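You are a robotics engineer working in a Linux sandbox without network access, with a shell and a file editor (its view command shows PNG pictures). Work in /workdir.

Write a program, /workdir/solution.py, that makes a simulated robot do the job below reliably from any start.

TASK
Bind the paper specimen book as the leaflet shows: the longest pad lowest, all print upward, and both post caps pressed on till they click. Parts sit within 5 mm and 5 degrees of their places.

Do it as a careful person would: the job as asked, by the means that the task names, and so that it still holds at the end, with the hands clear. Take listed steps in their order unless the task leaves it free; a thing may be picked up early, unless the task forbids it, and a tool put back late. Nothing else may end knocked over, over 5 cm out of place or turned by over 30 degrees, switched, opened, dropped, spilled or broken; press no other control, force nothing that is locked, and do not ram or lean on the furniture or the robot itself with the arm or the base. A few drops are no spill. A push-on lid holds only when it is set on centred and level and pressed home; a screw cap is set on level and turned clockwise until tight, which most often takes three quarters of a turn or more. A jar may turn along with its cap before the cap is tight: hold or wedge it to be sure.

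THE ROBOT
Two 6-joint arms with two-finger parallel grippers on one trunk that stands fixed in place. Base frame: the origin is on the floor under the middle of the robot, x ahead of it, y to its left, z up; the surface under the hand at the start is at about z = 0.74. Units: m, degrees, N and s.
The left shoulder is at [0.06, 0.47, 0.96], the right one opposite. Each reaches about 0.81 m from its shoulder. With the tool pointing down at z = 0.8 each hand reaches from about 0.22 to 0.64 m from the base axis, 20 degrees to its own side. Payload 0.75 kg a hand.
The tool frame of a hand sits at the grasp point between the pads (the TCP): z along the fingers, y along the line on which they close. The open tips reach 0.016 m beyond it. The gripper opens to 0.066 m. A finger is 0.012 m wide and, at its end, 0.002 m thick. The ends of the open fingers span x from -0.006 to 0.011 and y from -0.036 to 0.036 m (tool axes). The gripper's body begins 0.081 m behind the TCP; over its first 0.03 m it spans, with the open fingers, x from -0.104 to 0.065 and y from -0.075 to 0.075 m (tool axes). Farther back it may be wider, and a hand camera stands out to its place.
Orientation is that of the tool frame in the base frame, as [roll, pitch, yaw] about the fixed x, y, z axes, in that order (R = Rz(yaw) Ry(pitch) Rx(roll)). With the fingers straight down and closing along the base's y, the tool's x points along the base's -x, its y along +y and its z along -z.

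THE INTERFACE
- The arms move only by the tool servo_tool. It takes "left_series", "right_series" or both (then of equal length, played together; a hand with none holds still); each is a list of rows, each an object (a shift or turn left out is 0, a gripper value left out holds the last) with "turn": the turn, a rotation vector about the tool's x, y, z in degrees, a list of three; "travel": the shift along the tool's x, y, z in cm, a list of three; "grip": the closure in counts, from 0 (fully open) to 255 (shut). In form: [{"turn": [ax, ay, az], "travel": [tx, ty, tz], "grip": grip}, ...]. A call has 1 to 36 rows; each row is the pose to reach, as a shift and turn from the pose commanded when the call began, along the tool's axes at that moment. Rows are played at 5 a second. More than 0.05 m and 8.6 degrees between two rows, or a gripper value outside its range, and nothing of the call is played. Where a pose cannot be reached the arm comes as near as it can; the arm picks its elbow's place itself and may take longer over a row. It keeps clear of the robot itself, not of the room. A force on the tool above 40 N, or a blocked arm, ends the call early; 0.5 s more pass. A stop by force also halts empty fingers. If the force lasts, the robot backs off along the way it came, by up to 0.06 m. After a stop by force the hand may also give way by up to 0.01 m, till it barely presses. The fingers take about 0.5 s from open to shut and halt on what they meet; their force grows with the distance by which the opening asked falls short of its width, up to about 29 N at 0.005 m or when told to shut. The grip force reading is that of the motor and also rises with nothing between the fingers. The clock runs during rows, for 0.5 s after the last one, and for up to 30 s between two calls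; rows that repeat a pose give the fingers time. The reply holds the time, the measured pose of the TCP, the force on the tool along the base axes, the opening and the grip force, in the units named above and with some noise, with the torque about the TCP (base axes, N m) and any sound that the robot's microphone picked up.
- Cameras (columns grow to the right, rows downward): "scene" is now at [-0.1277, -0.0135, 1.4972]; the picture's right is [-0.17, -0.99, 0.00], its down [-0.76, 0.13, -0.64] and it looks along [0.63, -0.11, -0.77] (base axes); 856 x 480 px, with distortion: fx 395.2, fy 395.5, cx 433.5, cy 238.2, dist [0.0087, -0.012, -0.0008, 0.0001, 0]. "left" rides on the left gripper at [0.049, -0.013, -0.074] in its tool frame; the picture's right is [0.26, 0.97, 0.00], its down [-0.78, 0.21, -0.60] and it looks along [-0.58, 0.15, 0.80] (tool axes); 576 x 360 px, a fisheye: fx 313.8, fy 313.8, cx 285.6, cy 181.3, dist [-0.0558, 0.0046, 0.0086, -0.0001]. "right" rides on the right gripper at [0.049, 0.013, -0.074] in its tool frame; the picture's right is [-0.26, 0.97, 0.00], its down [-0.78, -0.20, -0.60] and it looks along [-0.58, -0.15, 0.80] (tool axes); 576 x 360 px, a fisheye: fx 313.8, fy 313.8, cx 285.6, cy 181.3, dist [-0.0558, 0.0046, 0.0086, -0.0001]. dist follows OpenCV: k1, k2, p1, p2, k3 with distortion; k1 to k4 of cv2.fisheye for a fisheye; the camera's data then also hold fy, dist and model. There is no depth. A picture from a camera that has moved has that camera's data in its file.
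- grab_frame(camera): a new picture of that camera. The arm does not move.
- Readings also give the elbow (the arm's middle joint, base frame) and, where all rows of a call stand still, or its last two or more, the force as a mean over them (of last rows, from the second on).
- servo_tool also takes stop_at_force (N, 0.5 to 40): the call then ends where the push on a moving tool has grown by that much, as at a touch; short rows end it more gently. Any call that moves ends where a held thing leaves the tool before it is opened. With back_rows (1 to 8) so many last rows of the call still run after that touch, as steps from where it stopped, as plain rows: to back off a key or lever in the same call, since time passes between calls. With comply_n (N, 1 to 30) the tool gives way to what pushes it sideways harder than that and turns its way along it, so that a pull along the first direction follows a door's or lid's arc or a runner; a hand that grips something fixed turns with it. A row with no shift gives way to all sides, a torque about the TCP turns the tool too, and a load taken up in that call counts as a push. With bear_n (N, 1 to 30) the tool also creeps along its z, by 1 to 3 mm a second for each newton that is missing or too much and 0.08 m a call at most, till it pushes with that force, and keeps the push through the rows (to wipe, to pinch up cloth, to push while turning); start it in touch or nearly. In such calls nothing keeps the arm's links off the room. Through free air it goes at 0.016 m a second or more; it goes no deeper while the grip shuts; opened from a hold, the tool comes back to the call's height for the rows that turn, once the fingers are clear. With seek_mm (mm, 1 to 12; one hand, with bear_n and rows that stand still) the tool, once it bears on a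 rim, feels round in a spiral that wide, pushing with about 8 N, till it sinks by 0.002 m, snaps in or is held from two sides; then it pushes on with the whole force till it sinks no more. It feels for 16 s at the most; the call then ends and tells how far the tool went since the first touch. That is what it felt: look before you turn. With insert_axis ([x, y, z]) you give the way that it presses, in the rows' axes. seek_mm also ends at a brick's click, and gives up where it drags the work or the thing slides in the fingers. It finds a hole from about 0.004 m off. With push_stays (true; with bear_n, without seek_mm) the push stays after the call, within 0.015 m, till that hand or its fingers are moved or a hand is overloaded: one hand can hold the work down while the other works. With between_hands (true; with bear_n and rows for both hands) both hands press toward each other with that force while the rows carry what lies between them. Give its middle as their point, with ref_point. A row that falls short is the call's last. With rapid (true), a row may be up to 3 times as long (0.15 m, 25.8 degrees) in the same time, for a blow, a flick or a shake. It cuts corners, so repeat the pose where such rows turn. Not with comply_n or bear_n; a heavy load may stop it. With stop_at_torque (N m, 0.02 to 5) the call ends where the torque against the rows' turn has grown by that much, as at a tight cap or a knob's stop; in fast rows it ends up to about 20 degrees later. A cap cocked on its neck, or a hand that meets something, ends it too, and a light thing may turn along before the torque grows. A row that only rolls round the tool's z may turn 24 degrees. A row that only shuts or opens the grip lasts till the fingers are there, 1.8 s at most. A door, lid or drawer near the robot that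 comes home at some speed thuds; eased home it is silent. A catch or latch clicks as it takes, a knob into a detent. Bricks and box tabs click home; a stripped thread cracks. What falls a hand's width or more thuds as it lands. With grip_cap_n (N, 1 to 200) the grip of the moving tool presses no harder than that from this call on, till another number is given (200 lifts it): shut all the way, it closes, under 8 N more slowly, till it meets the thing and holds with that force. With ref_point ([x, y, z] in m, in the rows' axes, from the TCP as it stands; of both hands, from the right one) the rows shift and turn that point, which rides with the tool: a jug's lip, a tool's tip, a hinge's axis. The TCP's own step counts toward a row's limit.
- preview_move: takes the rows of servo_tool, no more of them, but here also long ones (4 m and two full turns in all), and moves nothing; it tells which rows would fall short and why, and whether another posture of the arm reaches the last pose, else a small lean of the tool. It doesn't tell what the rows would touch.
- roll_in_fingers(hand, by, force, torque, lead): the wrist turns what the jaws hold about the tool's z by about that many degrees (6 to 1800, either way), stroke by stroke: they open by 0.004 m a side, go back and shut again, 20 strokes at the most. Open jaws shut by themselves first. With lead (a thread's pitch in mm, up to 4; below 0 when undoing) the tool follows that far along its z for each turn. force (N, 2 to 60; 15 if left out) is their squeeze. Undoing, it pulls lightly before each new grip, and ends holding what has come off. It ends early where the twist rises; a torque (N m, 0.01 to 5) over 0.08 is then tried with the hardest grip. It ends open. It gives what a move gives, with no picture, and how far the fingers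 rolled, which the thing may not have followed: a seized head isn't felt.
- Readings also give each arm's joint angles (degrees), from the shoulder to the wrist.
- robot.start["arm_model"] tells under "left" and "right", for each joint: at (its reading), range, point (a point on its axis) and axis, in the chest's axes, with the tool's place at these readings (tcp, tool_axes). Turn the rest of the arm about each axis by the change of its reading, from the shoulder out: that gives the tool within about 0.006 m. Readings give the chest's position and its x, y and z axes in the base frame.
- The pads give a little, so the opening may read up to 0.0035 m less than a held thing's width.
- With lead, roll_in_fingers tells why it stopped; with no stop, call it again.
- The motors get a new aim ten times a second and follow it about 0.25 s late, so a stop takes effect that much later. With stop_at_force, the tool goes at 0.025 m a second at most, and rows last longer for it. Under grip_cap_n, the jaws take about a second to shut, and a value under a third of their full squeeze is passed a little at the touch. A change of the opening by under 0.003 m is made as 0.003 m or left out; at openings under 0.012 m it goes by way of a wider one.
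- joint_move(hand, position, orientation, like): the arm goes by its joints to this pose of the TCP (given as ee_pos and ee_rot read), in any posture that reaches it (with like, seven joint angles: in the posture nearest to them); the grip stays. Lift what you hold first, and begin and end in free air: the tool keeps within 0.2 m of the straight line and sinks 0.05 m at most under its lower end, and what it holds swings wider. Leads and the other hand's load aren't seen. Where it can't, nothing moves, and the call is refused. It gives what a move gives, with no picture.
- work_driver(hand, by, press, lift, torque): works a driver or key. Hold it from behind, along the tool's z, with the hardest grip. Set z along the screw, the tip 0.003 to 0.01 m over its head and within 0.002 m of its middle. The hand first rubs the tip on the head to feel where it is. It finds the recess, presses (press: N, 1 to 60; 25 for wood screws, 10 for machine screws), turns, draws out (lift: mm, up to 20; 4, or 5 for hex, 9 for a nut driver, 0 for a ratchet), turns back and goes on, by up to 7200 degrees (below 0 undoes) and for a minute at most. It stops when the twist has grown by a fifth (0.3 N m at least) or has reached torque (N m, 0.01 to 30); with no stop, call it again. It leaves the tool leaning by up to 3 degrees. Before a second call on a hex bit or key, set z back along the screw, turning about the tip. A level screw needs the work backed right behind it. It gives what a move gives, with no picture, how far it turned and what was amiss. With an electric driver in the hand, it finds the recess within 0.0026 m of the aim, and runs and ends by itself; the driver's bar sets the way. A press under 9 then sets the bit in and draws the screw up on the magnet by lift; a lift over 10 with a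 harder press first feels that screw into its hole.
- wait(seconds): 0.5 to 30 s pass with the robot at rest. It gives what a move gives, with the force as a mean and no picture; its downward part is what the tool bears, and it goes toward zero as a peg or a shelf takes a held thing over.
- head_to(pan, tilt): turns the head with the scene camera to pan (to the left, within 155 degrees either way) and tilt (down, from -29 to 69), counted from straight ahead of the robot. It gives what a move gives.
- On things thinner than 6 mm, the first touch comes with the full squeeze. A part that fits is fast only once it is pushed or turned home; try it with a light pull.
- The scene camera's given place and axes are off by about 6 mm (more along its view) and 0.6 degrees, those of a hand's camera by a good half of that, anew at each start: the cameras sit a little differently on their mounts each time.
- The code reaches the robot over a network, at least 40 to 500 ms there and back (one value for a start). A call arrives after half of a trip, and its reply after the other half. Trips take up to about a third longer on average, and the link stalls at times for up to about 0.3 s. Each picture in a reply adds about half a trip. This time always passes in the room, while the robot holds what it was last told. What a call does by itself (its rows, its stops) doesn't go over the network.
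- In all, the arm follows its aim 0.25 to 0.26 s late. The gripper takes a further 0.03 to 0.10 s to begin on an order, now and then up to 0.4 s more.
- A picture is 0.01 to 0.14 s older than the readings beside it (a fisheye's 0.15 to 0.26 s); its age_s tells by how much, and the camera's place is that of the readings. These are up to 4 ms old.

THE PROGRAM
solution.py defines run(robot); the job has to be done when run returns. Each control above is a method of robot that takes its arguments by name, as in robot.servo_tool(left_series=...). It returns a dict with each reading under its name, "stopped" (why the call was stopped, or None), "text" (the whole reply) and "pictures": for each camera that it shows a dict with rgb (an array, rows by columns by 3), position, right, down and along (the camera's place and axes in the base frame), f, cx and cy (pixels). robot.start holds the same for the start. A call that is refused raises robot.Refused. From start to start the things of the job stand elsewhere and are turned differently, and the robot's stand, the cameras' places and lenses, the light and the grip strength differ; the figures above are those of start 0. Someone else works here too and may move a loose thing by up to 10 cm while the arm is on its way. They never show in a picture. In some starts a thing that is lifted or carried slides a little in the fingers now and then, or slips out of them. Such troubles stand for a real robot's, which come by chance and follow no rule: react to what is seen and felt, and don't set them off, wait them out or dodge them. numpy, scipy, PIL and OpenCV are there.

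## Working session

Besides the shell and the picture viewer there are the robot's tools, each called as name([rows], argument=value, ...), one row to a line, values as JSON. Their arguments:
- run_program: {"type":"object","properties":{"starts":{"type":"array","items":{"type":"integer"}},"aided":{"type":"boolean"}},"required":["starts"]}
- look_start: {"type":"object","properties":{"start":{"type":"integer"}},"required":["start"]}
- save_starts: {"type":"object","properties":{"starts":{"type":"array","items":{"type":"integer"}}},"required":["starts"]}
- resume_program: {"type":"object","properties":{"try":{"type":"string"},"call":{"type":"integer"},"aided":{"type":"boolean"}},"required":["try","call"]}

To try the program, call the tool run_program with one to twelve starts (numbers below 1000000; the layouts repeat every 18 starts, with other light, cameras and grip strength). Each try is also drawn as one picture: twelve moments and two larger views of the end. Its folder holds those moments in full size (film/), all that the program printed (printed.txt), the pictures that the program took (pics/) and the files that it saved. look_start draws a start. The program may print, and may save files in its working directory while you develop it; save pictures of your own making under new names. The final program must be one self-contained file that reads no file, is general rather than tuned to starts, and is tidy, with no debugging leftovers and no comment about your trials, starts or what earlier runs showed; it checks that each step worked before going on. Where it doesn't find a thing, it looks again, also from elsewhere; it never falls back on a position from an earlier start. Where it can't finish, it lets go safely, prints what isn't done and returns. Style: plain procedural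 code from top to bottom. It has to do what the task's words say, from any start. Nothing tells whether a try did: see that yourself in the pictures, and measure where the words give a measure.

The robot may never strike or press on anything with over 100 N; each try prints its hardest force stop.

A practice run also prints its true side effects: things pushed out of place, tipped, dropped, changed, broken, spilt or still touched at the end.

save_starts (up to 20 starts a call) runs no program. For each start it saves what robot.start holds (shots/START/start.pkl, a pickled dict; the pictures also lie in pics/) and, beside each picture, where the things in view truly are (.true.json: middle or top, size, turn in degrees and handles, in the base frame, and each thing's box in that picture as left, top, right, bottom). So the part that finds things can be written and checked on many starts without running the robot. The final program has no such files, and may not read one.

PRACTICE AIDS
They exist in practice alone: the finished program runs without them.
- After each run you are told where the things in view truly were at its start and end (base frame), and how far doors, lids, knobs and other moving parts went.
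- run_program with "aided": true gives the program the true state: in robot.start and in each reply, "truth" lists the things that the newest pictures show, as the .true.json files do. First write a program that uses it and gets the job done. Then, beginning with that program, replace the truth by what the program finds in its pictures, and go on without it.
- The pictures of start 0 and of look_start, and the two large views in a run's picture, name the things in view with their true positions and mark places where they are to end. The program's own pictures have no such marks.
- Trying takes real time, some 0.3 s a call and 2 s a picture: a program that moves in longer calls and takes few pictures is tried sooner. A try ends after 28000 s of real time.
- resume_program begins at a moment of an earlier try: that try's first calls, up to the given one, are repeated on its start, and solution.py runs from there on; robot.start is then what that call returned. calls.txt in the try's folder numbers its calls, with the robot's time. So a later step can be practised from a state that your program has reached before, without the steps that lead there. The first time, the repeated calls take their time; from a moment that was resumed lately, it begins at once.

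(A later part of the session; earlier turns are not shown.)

View /workdir/v.png

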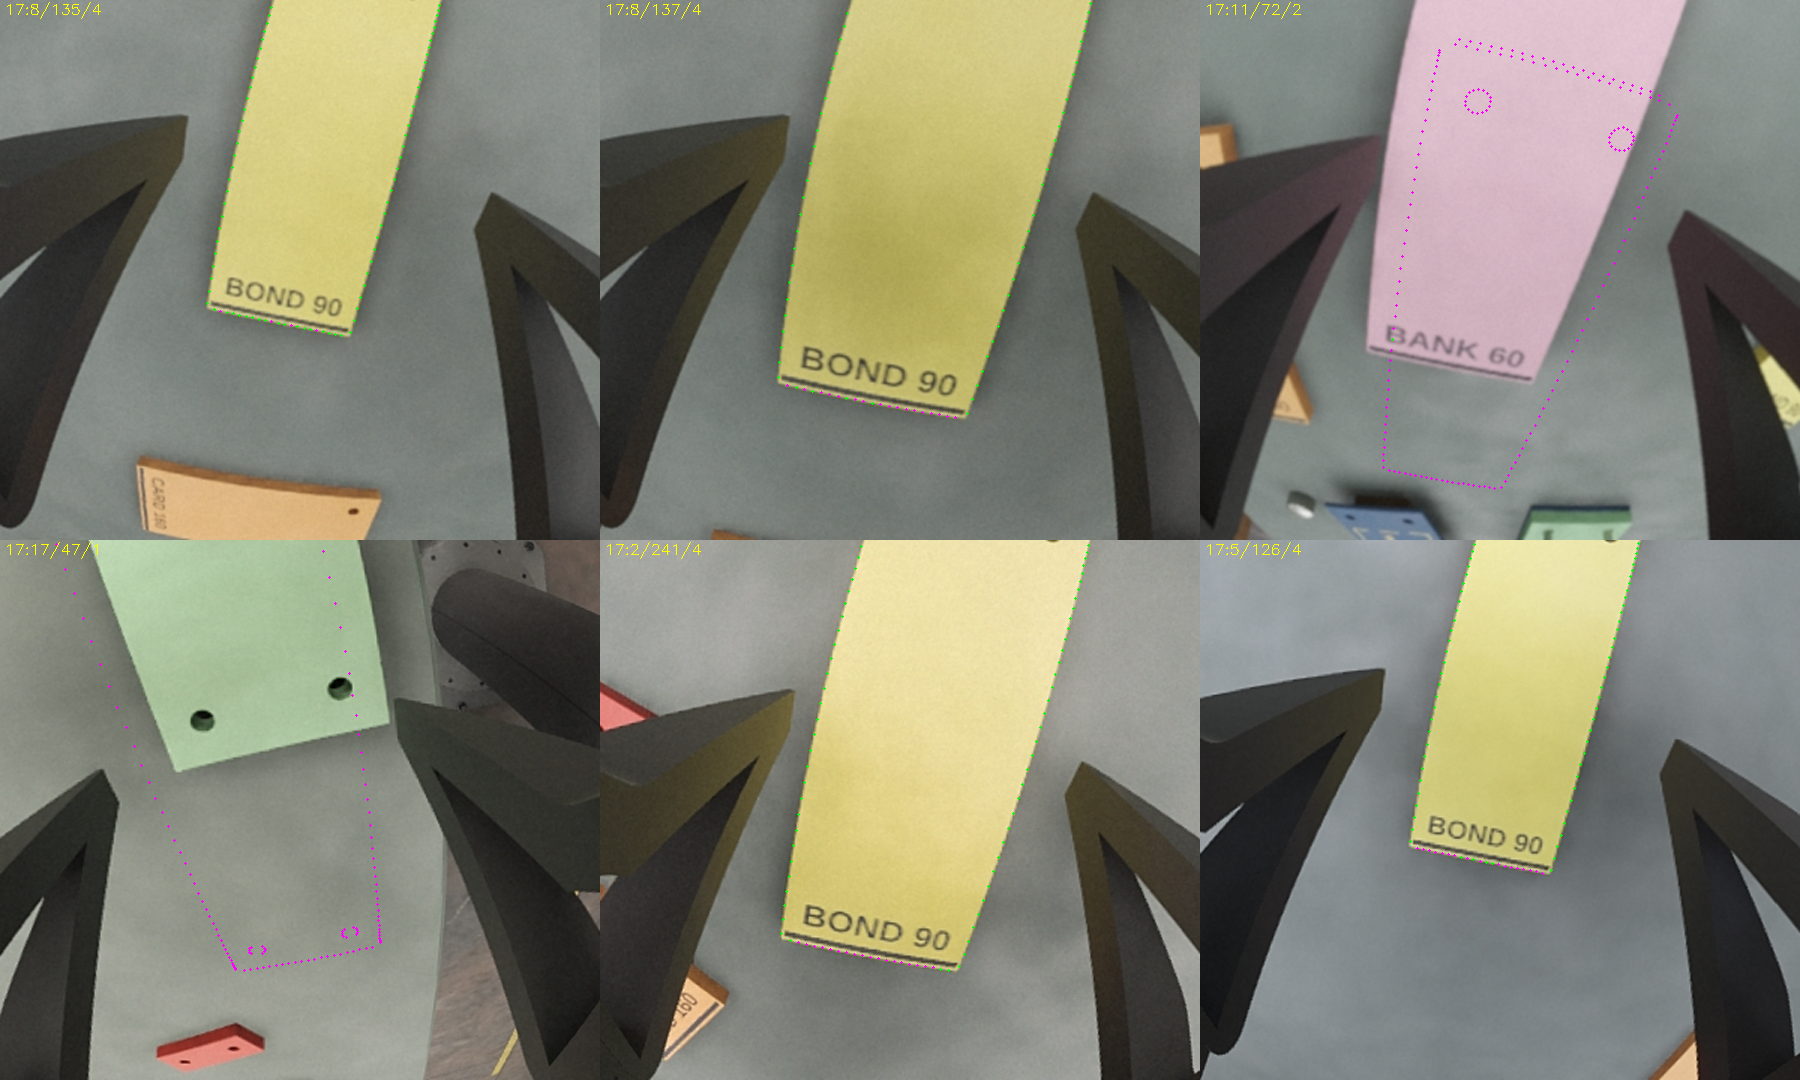

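```bash
cd /workdir; wc -l src/*.py; cat src/p1.py src/p2.py
```

```text
  279 src/p1.py
  334 src/p2.py
  284 src/p3.py
  152 src/p4.py
  239 src/p5.py
  331 src/p6.py
 1619 total
"""Bind the paper specimen book.

The head camera finds the parts. The hand cameras match their edges to a model, which also
calibrates the arms. Each part is brought within reach, threaded on the posts and checked;
the caps are pressed on last. Lengths are in metres and angles in radians.
"""
from collections import Counter
from contextlib import suppress
from types import SimpleNamespace

import cv2
import numpy as np
from scipy.linalg import block_diag
from scipy.spatial.transform import Rotation

MM, DEG = 1e-3, np.pi / 180
inv, norm = np.linalg.inv, np.linalg.norm

# A part's frame lies on its underside, midway between the holes; x points to the tail.
TABLE = 0.74
WIDTH, LEAD, HOLE_Y, HOLE_RADIUS = 56 * MM, 12 * MM, 17.1 * MM, 2.9 * MM
POST_TOP, POST_RADIUS = 70 * MM, 2.5 * MM
CAP_RADIUS, CAP_WALL, CAP_HEIGHT, REST_HEIGHT = 9 * MM, 10 * MM, 12 * MM, 12 * MM
# In the leaflet's order: name, kind, length and thickness (mm), and RGB less that of the table.
LAYERS = [
    ("back board", "board", 204, 3, (-33, -17, 18)),
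    ("green pad", "pad", 200, 8, (46, 68, 43)),
    ("pink pad", "pad", 181, 8, (98, 59, 75)),
    ("blue pad", "pad", 162, 8, (50, 66, 89)),
    ("yellow pad", "pad", 143, 8, (101, 88, 22)),
    ("orange pad", "pad", 124, 8, (98, 54, 2)),
    ("white pad", "pad", 105, 8, (96, 89, 92)),
    ("front cover", "cover", 86, 3, (-32, -18, 12)),
    ("spine bar", "bar", 24, 8, (67, -28, -31)),
]

UPPER_ARM, FOREARM, HAND = 0.3058, 0.300, 0.200
FULL_OPENING, TIP_Z, TIP_X = 66 * MM, 16 * MM, 5 * MM


class Record(SimpleNamespace):
    __eq__, __ne__, __hash__ = object.__eq__, object.__ne__, object.__hash__


class Setback(Exception):
    """A step did not work, so that the scene has to be looked at afresh."""


# ---------------------------------------------------------------- geometry

def spin_about(axis, angle):
    """Rotation matrices about a coordinate axis, for one angle or an array of them."""
    i, j = (axis + 1) % 3, (axis + 2) % 3
    R = np.zeros(np.shape(angle) + (3, 3))
    R[..., axis, axis] = 1
    R[..., i, i] = R[..., j, j] = np.cos(angle)
    R[..., j, i] = np.sin(angle)
    R[..., i, j] = -R[..., j, i]
    return R


def pose(position=(0, 0, 0), R=np.eye(3)):
    T = np.eye(4)
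    T[:3, :3], T[:3, 3] = R, position
    return T


def flat(x, y, z, yaw=0.0):
    return pose((x, y, z), spin_about(2, yaw))


def pointing_down(yaw, pitch=0.0):
    """Tool axes: the hand camera looks towards yaw, and pitch swings the fingers that way."""
    return spin_about(2, yaw) @ spin_about(1, np.pi - pitch)


def nudge(six):
    return pose(six[:3], cv2.Rodrigues(np.array(six[3:], float))[0])


def as_six(T):
    return np.r_[T[:3, 3], Rotation.from_matrix(T[:3, :3]).as_rotvec()]


def apply(T, points):
    """Move points by a pose, or a list of points by each of an array of poses."""
    if T.ndim == 2:
        return np.asarray(points) @ T[:3, :3].T + T[:3, 3]
    return points @ np.swapaxes(T[:, :3, :3], 1, 2) + T[:, None, :3, 3]


def raised(T, height):
    return pose((0, 0, height)) @ T


def yaw_of(T):
    return np.arctan2(T[1, 0], T[0, 0])


def tilt_of(T):
    return np.arccos(min(1.0, T[2, 2]))


def lattice(*axes):
    return np.stack(np.meshgrid(*axes, indexing="ij"), -1).reshape(-1, len(axes))


def spread(shift, turn):
    """Standard deviations of a pose, from mm and degrees (one value, or one for each axis)."""
    return np.r_[np.ones(3) * shift * MM, np.ones(3) * turn * DEG]


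# ---------------------------------------------------------------- arm kinematics

def forward(arm, q):
    """Tool pose for azimuth, shoulder lean, elbow bend, forearm roll, wrist pitch and spin."""
    upper = spin_about(2, q[0]) @ spin_about(1, q[1])
    fore = upper @ spin_about(1, q[2])
    R = fore @ spin_about(2, q[3]) @ spin_about(1, q[4]) @ spin_about(2, q[5])
    return pose(arm.shoulder + UPPER_ARM * upper[:, 2] + FOREARM * fore[:, 2] + HAND * R[:, 2], R)


def joints_for(arm, T):
    """Joint angles for one tool pose or an array of them; the elbow is straight if too far."""
    wrist = T[..., :3, 3] - HAND * T[..., :3, 2] - arm.shoulder
    cosine = ((wrist ** 2).sum(-1) - UPPER_ARM ** 2 - FOREARM ** 2) / (2 * UPPER_ARM * FOREARM)
    bend = np.arccos(np.clip(cosine, -1, 1))
    lean = (np.arctan2(norm(wrist[..., :2], axis=-1), wrist[..., 2])
            - np.arctan2(FOREARM * np.sin(bend), UPPER_ARM + FOREARM * np.cos(bend)))
    azimuth = np.arctan2(wrist[..., 1], wrist[..., 0])
    M = spin_about(1, -lean - bend) @ spin_about(2, -azimuth) @ T[..., :3, :3]
    return np.stack([azimuth, lean, bend, np.arctan2(M[..., 1, 2], M[..., 0, 2]),
                     np.arccos(np.clip(M[..., 2, 2], -1, 1)),
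                     np.arctan2(M[..., 2, 1], -M[..., 2, 0])], -1)


def wrist_radius(q):
    return UPPER_ARM * np.sin(q[..., 1]) + FOREARM * np.sin(q[..., 1] + q[..., 2])


def joint_errors(q, calibration):
    """How far the joints truly stand from their readings: offsets, and sag under the weight."""
    errors, forearm = np.zeros(q.shape) + calibration[:6], q[..., 1] + q[..., 2]
    errors[..., 1] += calibration[6] * (wrist_radius(q) / 0.5 - 1)
    errors[..., 2] += calibration[7] * (np.sin(forearm) - 0.8)
    errors[..., 4] += calibration[8] * np.sin(forearm + q[..., 4])
    return errors


# ---------------------------------------------------------------- belief
# One Kalman filter (job.x, job.P) holds the errors of the arms, of their cameras and of the
# parts' poses. A body hangs on a parent: on nothing, on the board or on an arm.

ARM_DRIFT = spread(1.2, 0.3)
LYING = spread([4, 4, 0.2], [0.1, 0.1, 3])


def new_slot(job, sigma):
    job.x = np.r_[job.x, np.zeros(len(sigma))]
    job.P = block_diag(job.P, np.diag(np.square(sigma)))
    return np.arange(len(job.x) - len(sigma), len(job.x))


def new_body(job, kind, sigma, parent=None, anchor=np.eye(4), **more):
    return Record(kind=kind, slot=new_slot(job, sigma), parent=parent, anchor=anchor, **more)


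def where(body, x):
    if body is None:
        return np.eye(4)
    own = x[body.slot]
    if body.kind == "arm":
        return forward(body, body.q + joint_errors(body.q, own)) @ nudge(own[9:])
    return where(body.parent, x) @ body.anchor @ nudge(own)


def sensitivity(body, x):
    """How the body shifts and turns about the base origin with each entry of the state."""
    J = np.zeros((6, len(x)))
    back, link = inv(where(body, x)), body
    while link is not None:
        for i in link.slot:
            moved = x.copy()
            moved[i] += 1e-6
            D = where(body, moved) @ back
            J[:, i] = np.r_[D[:3, 3], D[2, 1], D[0, 2], D[1, 0]] / 1e-6
        link = link.parent
    return J


def assume(job, part, T, sigma, parent=None):
    """Forget what was known of a part and take it to be at T, give or take sigma."""
    part.parent, part.anchor, part.known = parent, inv(where(parent, job.x)) @ T, True
    job.x[part.slot] = job.P[part.slot] = job.P[:, part.slot] = 0
    loosen(job, part, sigma)


def loosen(job, part, sigma, frame=np.eye(4)):
    """Allow that a part has moved by sigma along and about the axes of a frame within it."""
    R = frame[:3, :3]
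    motions = np.block([[R, np.cross(frame[:3, 3], R.T).T], [0 * R, R]]) * sigma
    job.P[np.ix_(part.slot, part.slot)] += motions @ motions.T


def note_pose(job, arm, reading):
    """Take in a reading of the tool pose. The arm's local error drifts as it travels."""
    step = as_six(inv(forward(arm, arm.q)) @ reading)
    keep = np.exp(-(norm(step[:3]) + 0.1 * norm(step[3:])) / 0.15)
    local = arm.slot[9:]
    job.x[local] *= keep
    job.P[local] *= keep
    job.P[:, local] *= keep
    job.P[local, local] += (1 - keep ** 2) * ARM_DRIFT ** 2
    arm.q = joints_for(arm, reading)


def note_touch(job, body, points, height):
    """Take in that the lowest of these points of a body rests at this height."""
    x, y, z = min(apply(where(body, job.x), points), key=lambda point: point[2])
    slope = np.array([0, 0, 1, y, -x, 0]) @ sensitivity(body, job.x)
    gain = job.P @ slope / (slope @ job.P @ slope + (0.3 * MM) ** 2)
    job.x, job.P = job.x + gain * (height - z), job.P - np.outer(gain, slope @ job.P)


def read_pose(reply, side):
    turn = Rotation.from_euler("xyz", reply[side + "_ee_rot"], degrees=True)
    return pose(reply[side + "_ee_pos"], turn.as_matrix())


def picture_pose(picture):
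    axes = np.transpose([picture["right"], picture["down"], picture["along"]])
    return pose(picture["position"], Rotation.from_matrix(axes).as_matrix())


def new_arm(job, side):
    sigma = np.r_[np.array([3, 2.5, 2.5, 5, 2.5, 2.5, 0.7, 0.7, 0.5]) * DEG, ARM_DRIFT]
    arm = new_body(job, "arm", sigma, name=side, grip=0, held=None, parked=False,
                   calibrated=False,
                   lag=np.zeros((2, 6)),
                   shoulder=np.array([0.06, 0.47 if side == "left" else -0.47, 0.96]))
    start = job.robot.start
    arm.aim = read_pose(start, side)
    arm.q, arm.way = joints_for(arm, arm.aim), np.zeros(6)
    arm.opening = start[side + "_opening"]
    mount = inv(arm.aim) @ picture_pose(start["pictures"][side])
    arm.camera = new_body(job, "camera", spread([2.5, 2.5, 3.5], 0.35), arm, mount)
    arm.fingers = new_body(job, "fingers", spread(0.2, 0.1), arm, name="fingers",
                           rim=finger_rim())
    return arm


def new_part(job, name, kind, low, high, shade=None, seat=0.0, side=0.0):
    """A part with its bounds, its colour, and how high and how far aside it sits in the book."""
    return new_body(job, kind, LYING, name=name, low=np.array(low), high=np.array(high),
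                    shade=shade, seat=seat, side=side, known=False, bound=kind == "board",
                    home=kind == "board", tries=Counter())


def new_job(robot):
    job = Record(robot=robot, x=np.zeros(0), P=np.zeros((0, 0)), leaflet=None, table=None,
                 parts=[], clicks=0, rng=np.random.default_rng(0))
    job.head = new_body(job, "camera", spread(6, 0.6))
    job.arms = [new_arm(job, side) for side in ("left", "right")]
    height = 0.0
    for name, kind, length, thickness, shade in LAYERS:
        high = (length * MM - LEAD, WIDTH / 2, thickness * MM)
        job.parts.append(new_part(job, name, kind, (-LEAD, -WIDTH / 2, 0), high, shade, height))
        height += (thickness + 0.07) * MM
    for name, side in (("first cap", -HOLE_Y), ("second cap", HOLE_Y)):
        job.parts.append(new_part(job, name, "cap", (-CAP_RADIUS, -CAP_RADIUS, 0),
                                  (CAP_RADIUS, CAP_RADIUS, CAP_HEIGHT), None, height + MM, side))
    for part in job.parts:
        part.rim = cap_rim() if part.kind == "cap" else layer_rim(part, posts=part.bound)
    job.board = job.top = job.parts[0]
    job.rest = new_part(job, "cover rest", "rest", (-2 * MM, -18 * MM, -REST_HEIGHT),
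                        (66 * MM, 18 * MM, 0))
    return job


# ---------------------------------------------------------------- pictures

def project(picture, points):
    """Pixels of points given in the camera's frame."""
    x, y, z = np.moveaxis(points, -1, 0)
    k = picture["dist"]
    if picture["model"] == "fisheye":
        r = np.hypot(x, y) + 1e-12
        angle = np.arctan2(r, z)
        bent = angle * np.polyval([k[3], k[2], k[1], k[0], 1], np.minimum(angle, 1.5) ** 2)
        u, v = x * bent / r, y * bent / r
    else:
        a, b = x / np.maximum(z, 1e-3), y / np.maximum(z, 1e-3)
        r2 = np.minimum(a * a + b * b, 3)
        scale = np.polyval([k[4], k[1], k[0], 1], r2)
        u = a * scale + 2 * k[2] * a * b + k[3] * (r2 + 2 * a * a)
        v = b * scale + 2 * k[3] * a * b + k[2] * (r2 + 2 * b * b)
    return np.stack([picture["f"] * u + picture["cx"], picture["fy"] * v + picture["cy"]], -1)


def sample(image, pixels):
    """Image values at a list or a table of pixels; zero outside of the image."""
    table = np.clip(pixels, -9, 3000).astype(np.float32).reshape(-1, pixels.shape[-2], 2)
    values = cv2.remap(image, table[..., 0], table[..., 1], cv2.INTER_LINEAR)
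    return values.reshape(pixels.shape[:-1] + image.shape[2:])


def blurred(image):
    return {step: cv2.GaussianBlur(image, (0, 0), max(step, 0.6)) for step in SEARCH_STEPS}


def colour_distance(view, colours, shade):
    """How unlike a shade these colours are; brightness and saturation count for little."""
    expected = np.minimum(view.table + np.float32(shade), 255) - view.table
    seen = colours - view.table
    hue, seen_hue = expected - expected.mean(), seen - seen.mean(-1, keepdims=True)
    saturation = np.clip(seen_hue @ hue / (hue @ hue + 1e-6), 0.7, 1.2)
    return np.hypot(norm(seen_hue - saturation[..., None] * hue, axis=-1),
                    0.3 * (seen.mean(-1) - expected.mean()))


def hidden(job, x, eye, points, seen=None, margin=1.5 * MM):
    """Which points lie behind some part other than the one that is seen."""
    covered = np.zeros(len(points), bool)
    for part in job.parts + [job.rest]:
        if part.known and part is not seen:
            back = inv(where(part, x))
            start = apply(back, eye)
            ray = apply(back, points) - start + 1e-12
            grow = np.array([margin, margin, -0.8 * MM])
            ends = (np.array([part.low - grow, part.high + grow])[:, None] - start) / ray
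            enter, leave = ends.min(0).max(1), ends.max(0).min(1)
            covered |= (enter < leave) & (enter < 1) & (leave > 0)
    return covered


def finger_corners(opening, sign, back):
    """Corners of a finger's cross-sections at these distances from its tip (tool frame)."""
    return np.array([(x, sign * (opening / 2 + y), TIP_Z - b) for b in back
                     for x in (-0.5 * MM - 0.17 * b, 10.3 * MM + 0.25 * b)
                     for y in (0, 2 * MM + 0.4 * b)])


def new_view(job, picture, camera):
    """Prepare a picture: where it is clear of the fingers, and the colour of the table in it."""
    rgb = picture["rgb"].astype(np.float32)
    view = Record(picture=picture, camera=camera, clear=np.ones(rgb.shape[:2], np.float32),
                  scaled=blurred(rgb),
                  unprinted=blurred(cv2.morphologyEx(rgb, cv2.MORPH_CLOSE, np.ones((7, 7)))))
    view.rgb = view.scaled[0.5]
    eye, arm = where(camera, job.x), camera.parent
    for sign in (-1, 1) if arm else ():
        corners = finger_corners(arm.opening, sign, np.arange(0, 0.121, 0.01))
        pixels = project(picture, apply(inv(eye) @ where(arm, job.x), corners))
        outline = cv2.convexHull(pixels.round().astype(np.int32))
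        cv2.fillConvexPoly(view.clear, outline, 0)
        cv2.polylines(view.clear, [outline], True, 0, 4)
    spots = lattice(np.arange(0.25, 0.65, 0.01), np.arange(-0.5, 0.5, 0.01), [TABLE])
    spots = spots[on_map(job.table, spots) if job.table is not None else abs(spots[:, 1]) < 0.3]
    pixels = project(picture, apply(inv(eye), spots))
    shown = (sample(view.clear, pixels) > 0.99) & ~hidden(job, job.x, eye[:3, 3], spots)
    colours = sample(view.rgb, pixels)[shown]
    colours = colours[colours.min(1) > 70]
    view.table = np.median(colours if len(colours) > 10 else rgb.reshape(-1, 3), 0)
    return view


# ---------------------------------------------------------------- matching edges

SIDE, HEAD, TAIL, HOLE, FOOT, POST = range(6)
SEARCH_STEPS = (4, 2, 1, 0.5)
STEPS_ACROSS = np.arange(-24, 25)


def edge(kind, points, along, outward, radius=0.0, slack=0.0):
    """An edge of a model. With a radius it is one flank of a rod; slack is its inaccuracy."""
    count = len(points)
    return dict(point=np.array(points, float), along=np.ones((count, 3)) * along,
                outward=np.ones((count, 3)) * outward, kind=np.full(count, kind),
                radius=np.full(count, radius), slack=np.full(count, slack))


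def ring(kind, centre, radius, count, sense=1, slack=0.0, arc=2 * np.pi):
    radial = spin_about(2, np.pi + arc * ((np.arange(count) + 0.5) / count - 0.5))[:, :, 0]
    return edge(kind, centre + radius * radial, np.cross((0, 0, 1), radial), sense * radial,
                slack=slack)


def new_rim(edges):
    rim = Record(**{key: np.concatenate([e[key] for e in edges]) for key in edges[0]})
    rim.group = np.repeat(np.arange(len(edges)), [len(e["kind"]) for e in edges])
    return rim


def layer_rim(part, posts):
    """The edges of a layer's top, those of its foot in the same order, and its holes or posts."""
    tail, top = part.high[0], part.high[2]
    across = np.arange(-25, 26, 2.5) * MM
    lengthwise = -LEAD + 2 * MM + (tail + LEAD - 4 * MM) * np.linspace(
        0, 1, 12 if part.kind == "bar" else 44) ** (1 if part.kind == "bar" else 1.6)
    edges = []
    for height, side, ends, slack in ((top, SIDE, (HEAD, TAIL), 0), (0, FOOT, [FOOT] * 2, 1e-4)):
        for sign, x, end in zip((-1, 1), (-LEAD, tail), ends):
            edges += [edge(end, lattice([x], across, [height]), (0, 1, 0), (sign, 0, 0), 0, slack),
                      edge(side, lattice(lengthwise, [sign * WIDTH / 2], [height]), (1, 0, 0),
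                           (0, sign, 0), 0, slack)]
    for y in (-HOLE_Y, HOLE_Y):
        if posts:
            axis = lattice([0], [y], np.arange(top + 3 * MM, 0.064 - part.seat, 0.002))
            edges += [edge(POST, axis, (0, 0, flank), 0, POST_RADIUS) for flank in (-1, 1)]
            edges.append(ring(HOLE, np.array([0, y, top]), POST_RADIUS if part.kind == "board"
                              else HOLE_RADIUS, 8, -1, 0.2 * MM, 140 * DEG))
        elif not part.bound:
            edges.append(ring(HOLE, np.array([0, y, top]), HOLE_RADIUS, 16, -1))
    return new_rim(edges)


def cap_rim():
    return new_rim([ring(SIDE, np.array([0, 0, CAP_WALL]), CAP_RADIUS, 48, slack=0.3 * MM),
                    ring(FOOT, np.zeros(3), CAP_RADIUS, 48, slack=0.3 * MM)])


def finger_rim():
    """The outline of the open fingertips."""
    edges = []
    for sign in (-1, 1):
        tip = np.array([0, sign * FULL_OPENING / 2, TIP_Z])
        back = np.arange(1.5, 9)[:, None] * MM
        far, near = np.array([-0.17, 0, -1]), np.array([0.25, sign * 0.27, -1])
        edges += [edge(SIDE, tip + (-0.4 * MM, 0, 0) + back * far, far, (0, -sign, 0)),
                  edge(SIDE, tip + (10.3 * MM, 0, 0) + back * near, near, (1, 0, 0)),
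                  edge(SIDE, tip + lattice(np.arange(2, 9) * MM, [0], [0]), (1, 0, 0),
                       (0, -sign, 0))]
    return new_rim(edges)


def predict_edges(view, x, body):
    """Pixels of a body's edge points, the normals there, and the shift along them per motion."""
    eye, T, rim = where(view.camera, x), where(body, x), body.rim
    points, along = apply(T, rim.point), rim.along @ T[:3, :3].T
    flank = np.cross(along, points - eye[:3, 3])
    flank /= norm(flank, axis=1, keepdims=True)
    outward = np.where(rim.radius[:, None] > 0, flank, rim.outward @ T[:3, :3].T)
    points = points + rim.radius[:, None] * outward
    local = apply(inv(eye), points)
    pixels = project(view.picture, local)
    slope = np.stack([project(view.picture, local + 1e-6 * axis) - pixels
                      for axis in eye[:3, :3]], -1) / 1e-6
    tangent = np.einsum("nij,nj->ni", slope, along)
    normal = tangent[:, ::-1] * [1, -1] / (norm(tangent, axis=1, keepdims=True) + 1e-12)
    normal *= np.sign(np.einsum("ni,nij,nj->n", normal, slope, outward))[:, None]
    pull = np.einsum("ni,nij->nj", normal, slope)
    wall = -pull @ T[:3, 2] * np.ptp(rim.point[rim.kind != POST, 2]) * (body.kind != "fingers")
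    return Record(points=points, pixels=pixels, normal=normal, gain=(pull * outward).sum(1),
                  wall=wall, merged=wall * ((wall > 0) & (wall <= 3) & (rim.kind <= TAIL)),
                  jacobian=np.hstack([pull, np.cross(points, pull)]))


def visible_edges(job, view, x, body, guess):
    """Which edge points the picture should show."""
    near = guess.pixels[:, None] + np.arange(-3, 4)[:, None] * guess.normal[:, None]
    if body.kind == "fingers":
        return np.ones(len(near), bool)
    kind = body.rim.kind
    return ((sample(view.clear, near) > 0.99).all(1) & (guess.gain * MM > 0.4)
            & ((kind != FOOT) | (guess.wall > 3)) & ((kind != HOLE) | (guess.gain * MM > 1.2))
            & ~hidden(job, x, where(view.camera, x)[:3, 3], guess.points, body))


def rim_colours(job, view, x, part):
    """The colour of a layer's top next to each point of its rim."""
    spots = lattice(np.linspace(part.low[0] + 3 * MM, part.high[0] - 3 * MM, 30),
                    np.linspace(-25 * MM, 25 * MM, 9), [part.high[2]])
    eye, points = where(view.camera, x), apply(where(part, x), spots)
    pixels = project(view.picture, apply(inv(eye), points))
    colours = sample(view.rgb, pixels)
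    own = colour_distance(view, colours, part.shade)
    fits = ((own < 34) & (own < colour_distance(view, colours, (0, 0, 0)))
            & (sample(view.clear, pixels) > 0.99) & ~hidden(job, x, eye[:3, 3], points, part))
    if fits.any():
        fits &= unlike(colours, np.median(colours[fits], 0))[0] < 1
    weights = (1 + ((part.rim.point[:, None] - spots) ** 2).sum(2) / 0.015 ** 2) ** -3 * fits
    usual = np.minimum(view.table + part.shade, 255)
    return (weights @ colours + 1e-9 * usual) / (weights.sum(1, keepdims=True) + 1e-9)


def unlike(colours, top):
    """How far colours differ from that of a layer's top in hue, and in hue and brightness."""
    light, top_light = colours.mean(-1, keepdims=True) + 1, top.mean(-1, keepdims=True) + 1
    tint, top_tint = colours / light - 1, top / top_light - 1
    saturation = (tint * top_tint).sum(-1) / ((top_tint ** 2).sum(-1) + 1e-9)
    hue = norm(tint - np.clip(saturation, 0.8, 1.35)[..., None] * top_tint, axis=-1)
    return hue / 0.16, np.hypot(hue / 0.12, np.log(light / top_light)[..., 0] / 0.18)


def edge_evidence(job, view, x, body, guess, step):
    """Across each predicted edge point: how the colour changes, and how like that edge it is.

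    A wall that is too thin to be made out shows mostly by its foot.
    """
    across = step * STEPS_ACROSS + 0.6 * guess.merged[:, None]
    pixels = guess.pixels[:, None] + across[..., None] * guess.normal[:, None]
    profile, kind = sample(view.scaled[step], pixels), body.rim.kind[:, None]
    if body.kind == "pad":
        tail = body.rim.kind == TAIL
        profile[tail] = sample(view.unprinted[step], pixels[tail])
    inner, outer = np.roll(profile, 3, 1), np.roll(profile, -3, 1)
    change = norm(np.roll(profile, -1, 1) - np.roll(profile, 1, 1), axis=2)
    if body.kind == "fingers":
        like = np.clip(3 - 4 * inner.max(2) / view.table.max(), 0, 1) * (
            outer.max(2) > inner.max(2))
    elif body.kind == "cap":
        like = np.ones_like(change)
    else:
        top = rim_colours(job, view, x, body)[:, None]
        (inner_hue, inner_all), (outer_hue, outer_all) = unlike(inner, top), unlike(outer, top)
        like = np.exp(-inner_all ** 2) * (outer_all > inner_all + 0.05)
        like *= np.exp(-outer_hue ** 2 * ((guess.wall[:, None] > 4 * step + 1) & (kind <= TAIL)))
        like = np.where(kind == FOOT, np.exp(-inner_hue ** 2) * (0.9 - 0.4 * np.exp(
            -outer_hue ** 2)), like)
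        like = np.where(kind == HOLE, np.exp(-inner_hue ** 2) * (outer_all > inner_all), like)
        like = np.where(kind == POST, 0.7, like)
    if body.kind != "fingers":
        clear = sample(view.clear, pixels) > 0.99
        like = like * np.roll(clear, 3, 1) * np.roll(clear, -3, 1)
    like[:, np.abs(STEPS_ACROSS) > 20] = 0
    return change, like * change ** 2 / (change ** 2 + 9 ** 2)


def best_motion(rng, jacobian, evidence, doubt, mean):
    """The motion of a body that brings most edge points on to evidence, by guided sampling."""
    evidence = cv2.GaussianBlur(np.float32(evidence), (5, 1), 0.9)
    rows, firmness = np.arange(len(evidence)), inv(doubt)
    scatter = inv(firmness + jacobian.T @ jacobian / len(rows) / 7 ** 2)
    centre = np.zeros(6)
    for _ in range(6):
        tries = centre + rng.standard_normal((500, 6)) @ np.linalg.cholesky(scatter).T
        tries[0] = centre
        columns = np.clip((tries @ jacobian.T).round(), -24, 24).astype(int) + 24
        surprise = np.einsum("ni,ij,nj->n", tries - mean, firmness, tries - mean)
        best = tries[np.argsort(0.4 * surprise - evidence[rows, columns].sum(1))[:30]]
        centre, scatter = best[0], 0.1 * scatter + np.cov(best.T)
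    return centre


def fit_body(job, view, body):
    """Fit the belief to a body's edges, coarse to fine, without changing it yet."""
    x, prior, rim = job.x.copy(), inv(job.P), body.rim
    motion = sensitivity(body, x) - sensitivity(view.camera, x)
    doubt = motion @ job.P @ motion.T + 1e-12 * np.eye(6)
    guess = predict_edges(view, x, body)
    pull = guess.jacobian[visible_edges(job, view, x, body, guess)]
    blur = np.sqrt(np.einsum("ni,ij,nj->n", pull, doubt, pull).mean())
    for step in [s for s in SEARCH_STEPS if s <= 1 or 2.5 * s < blur] + [0.5]:
        asked = visible_edges(job, view, x, body, guess)
        if asked.sum() < 8:
            return None
        change, evidence = edge_evidence(job, view, x, body, guess, step)
        shift = guess.jacobian / step @ best_motion(
            job.rng, guess.jacobian[asked] / step, evidence[asked], doubt, motion @ (job.x - x))
        score = (evidence * (change >= np.roll(change, 1, 1)) * (change >= np.roll(change, -1, 1))
                 * np.exp(-((STEPS_ACROSS - shift[:, None]) / 3) ** 2))
        best, good = np.clip(score.argmax(1), 2, 46), asked & (score.max(1) > 0.08)
        peak = np.take_along_axis(change, best[:, None] + np.arange(-2, 3), 1)
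        peak = np.maximum(peak - 0.5 * peak[:, 2:3], 0) + 1e-9
        offset = step * (STEPS_ACROSS[best] + peak @ np.arange(-2, 3) / peak.sum(1))
        pixels = guess.pixels + offset[:, None] * guess.normal
        sigma = 0.6 * step + rim.slack * guess.gain + 0.25 * guess.merged + 0.3 * (rim.kind == POST)
        trust = good / (1 + np.bincount(rim.group, good)[rim.group] / 5) / sigma ** 2
        stray = offset - step * shift
        for _ in range(3):
            error = ((pixels - guess.pixels) * guess.normal).sum(1)
            weighted = guess.jacobian.T * trust / (1 + (stray / (3 * sigma)) ** 2) ** 2
            information = prior + motion.T @ (weighted @ guess.jacobian) @ motion
            x = x + np.linalg.solve(information, prior @ (job.x - x) + motion.T @ weighted @ error)
            guess = predict_edges(view, x, body)
            stray = ((pixels - guess.pixels) * guess.normal).sum(1)
    good &= (np.abs(stray) < 0.7 + 1.5 * sigma) & (score.max(1) > 0.2)
    return Record(body=body, x=x, information=information, asked=asked, pixels=pixels, good=good)


def support(fit, *kinds):
    """The share of these edges that was found, by top or foot; nan if too little is in view."""
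    foot = fit.body.rim.kind == FOOT
    asked, good = (flags | np.roll(flags & foot, -foot.sum()) for flags in (fit.asked, fit.good))
    asked &= np.isin(fit.body.rim.kind, kinds)
    return good[asked].mean() if asked.sum() >= 8 else np.nan


def convincing(fit):
    """Whether a fit has the sides of its body, and the marks that place it lengthwise."""
    marks = [weight * (support(fit, kind) - least) for kind, least, weight in (
        (HEAD, 0.35, 1), (HOLE, 0.4, 1), (POST, 0.6, 1), (TAIL, 0.5, 0.4))]
    lying_loose = fit.body.parent is None and fit.body.kind != "board"
    return (support(fit, SIDE, HEAD, TAIL, POST) > 0.45 and not support(fit, SIDE) < 0.45
            and np.nansum(marks) >= 0 and not (lying_loose and support(fit, HOLE) < 0.4))


def match_body(job, view, body):
    """Update the belief from a body's edges. Returns the fit, or None if they aren't there."""
    fit = fit_body(job, view, body) if edges_in_view(job, view, body) >= 12 else None
    if fit is None or not convincing(fit):
        return None
    if (fit.x - job.x) @ np.linalg.solve(job.P, fit.x - job.x) > 40:
        return None
    job.x, job.P = fit.x, inv(fit.information)
    job.P = (job.P + job.P.T) / 2
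    return fit


def edges_in_view(job, view, body):
    return visible_edges(job, view, job.x, body, predict_edges(view, job.x, body)).sum()
```

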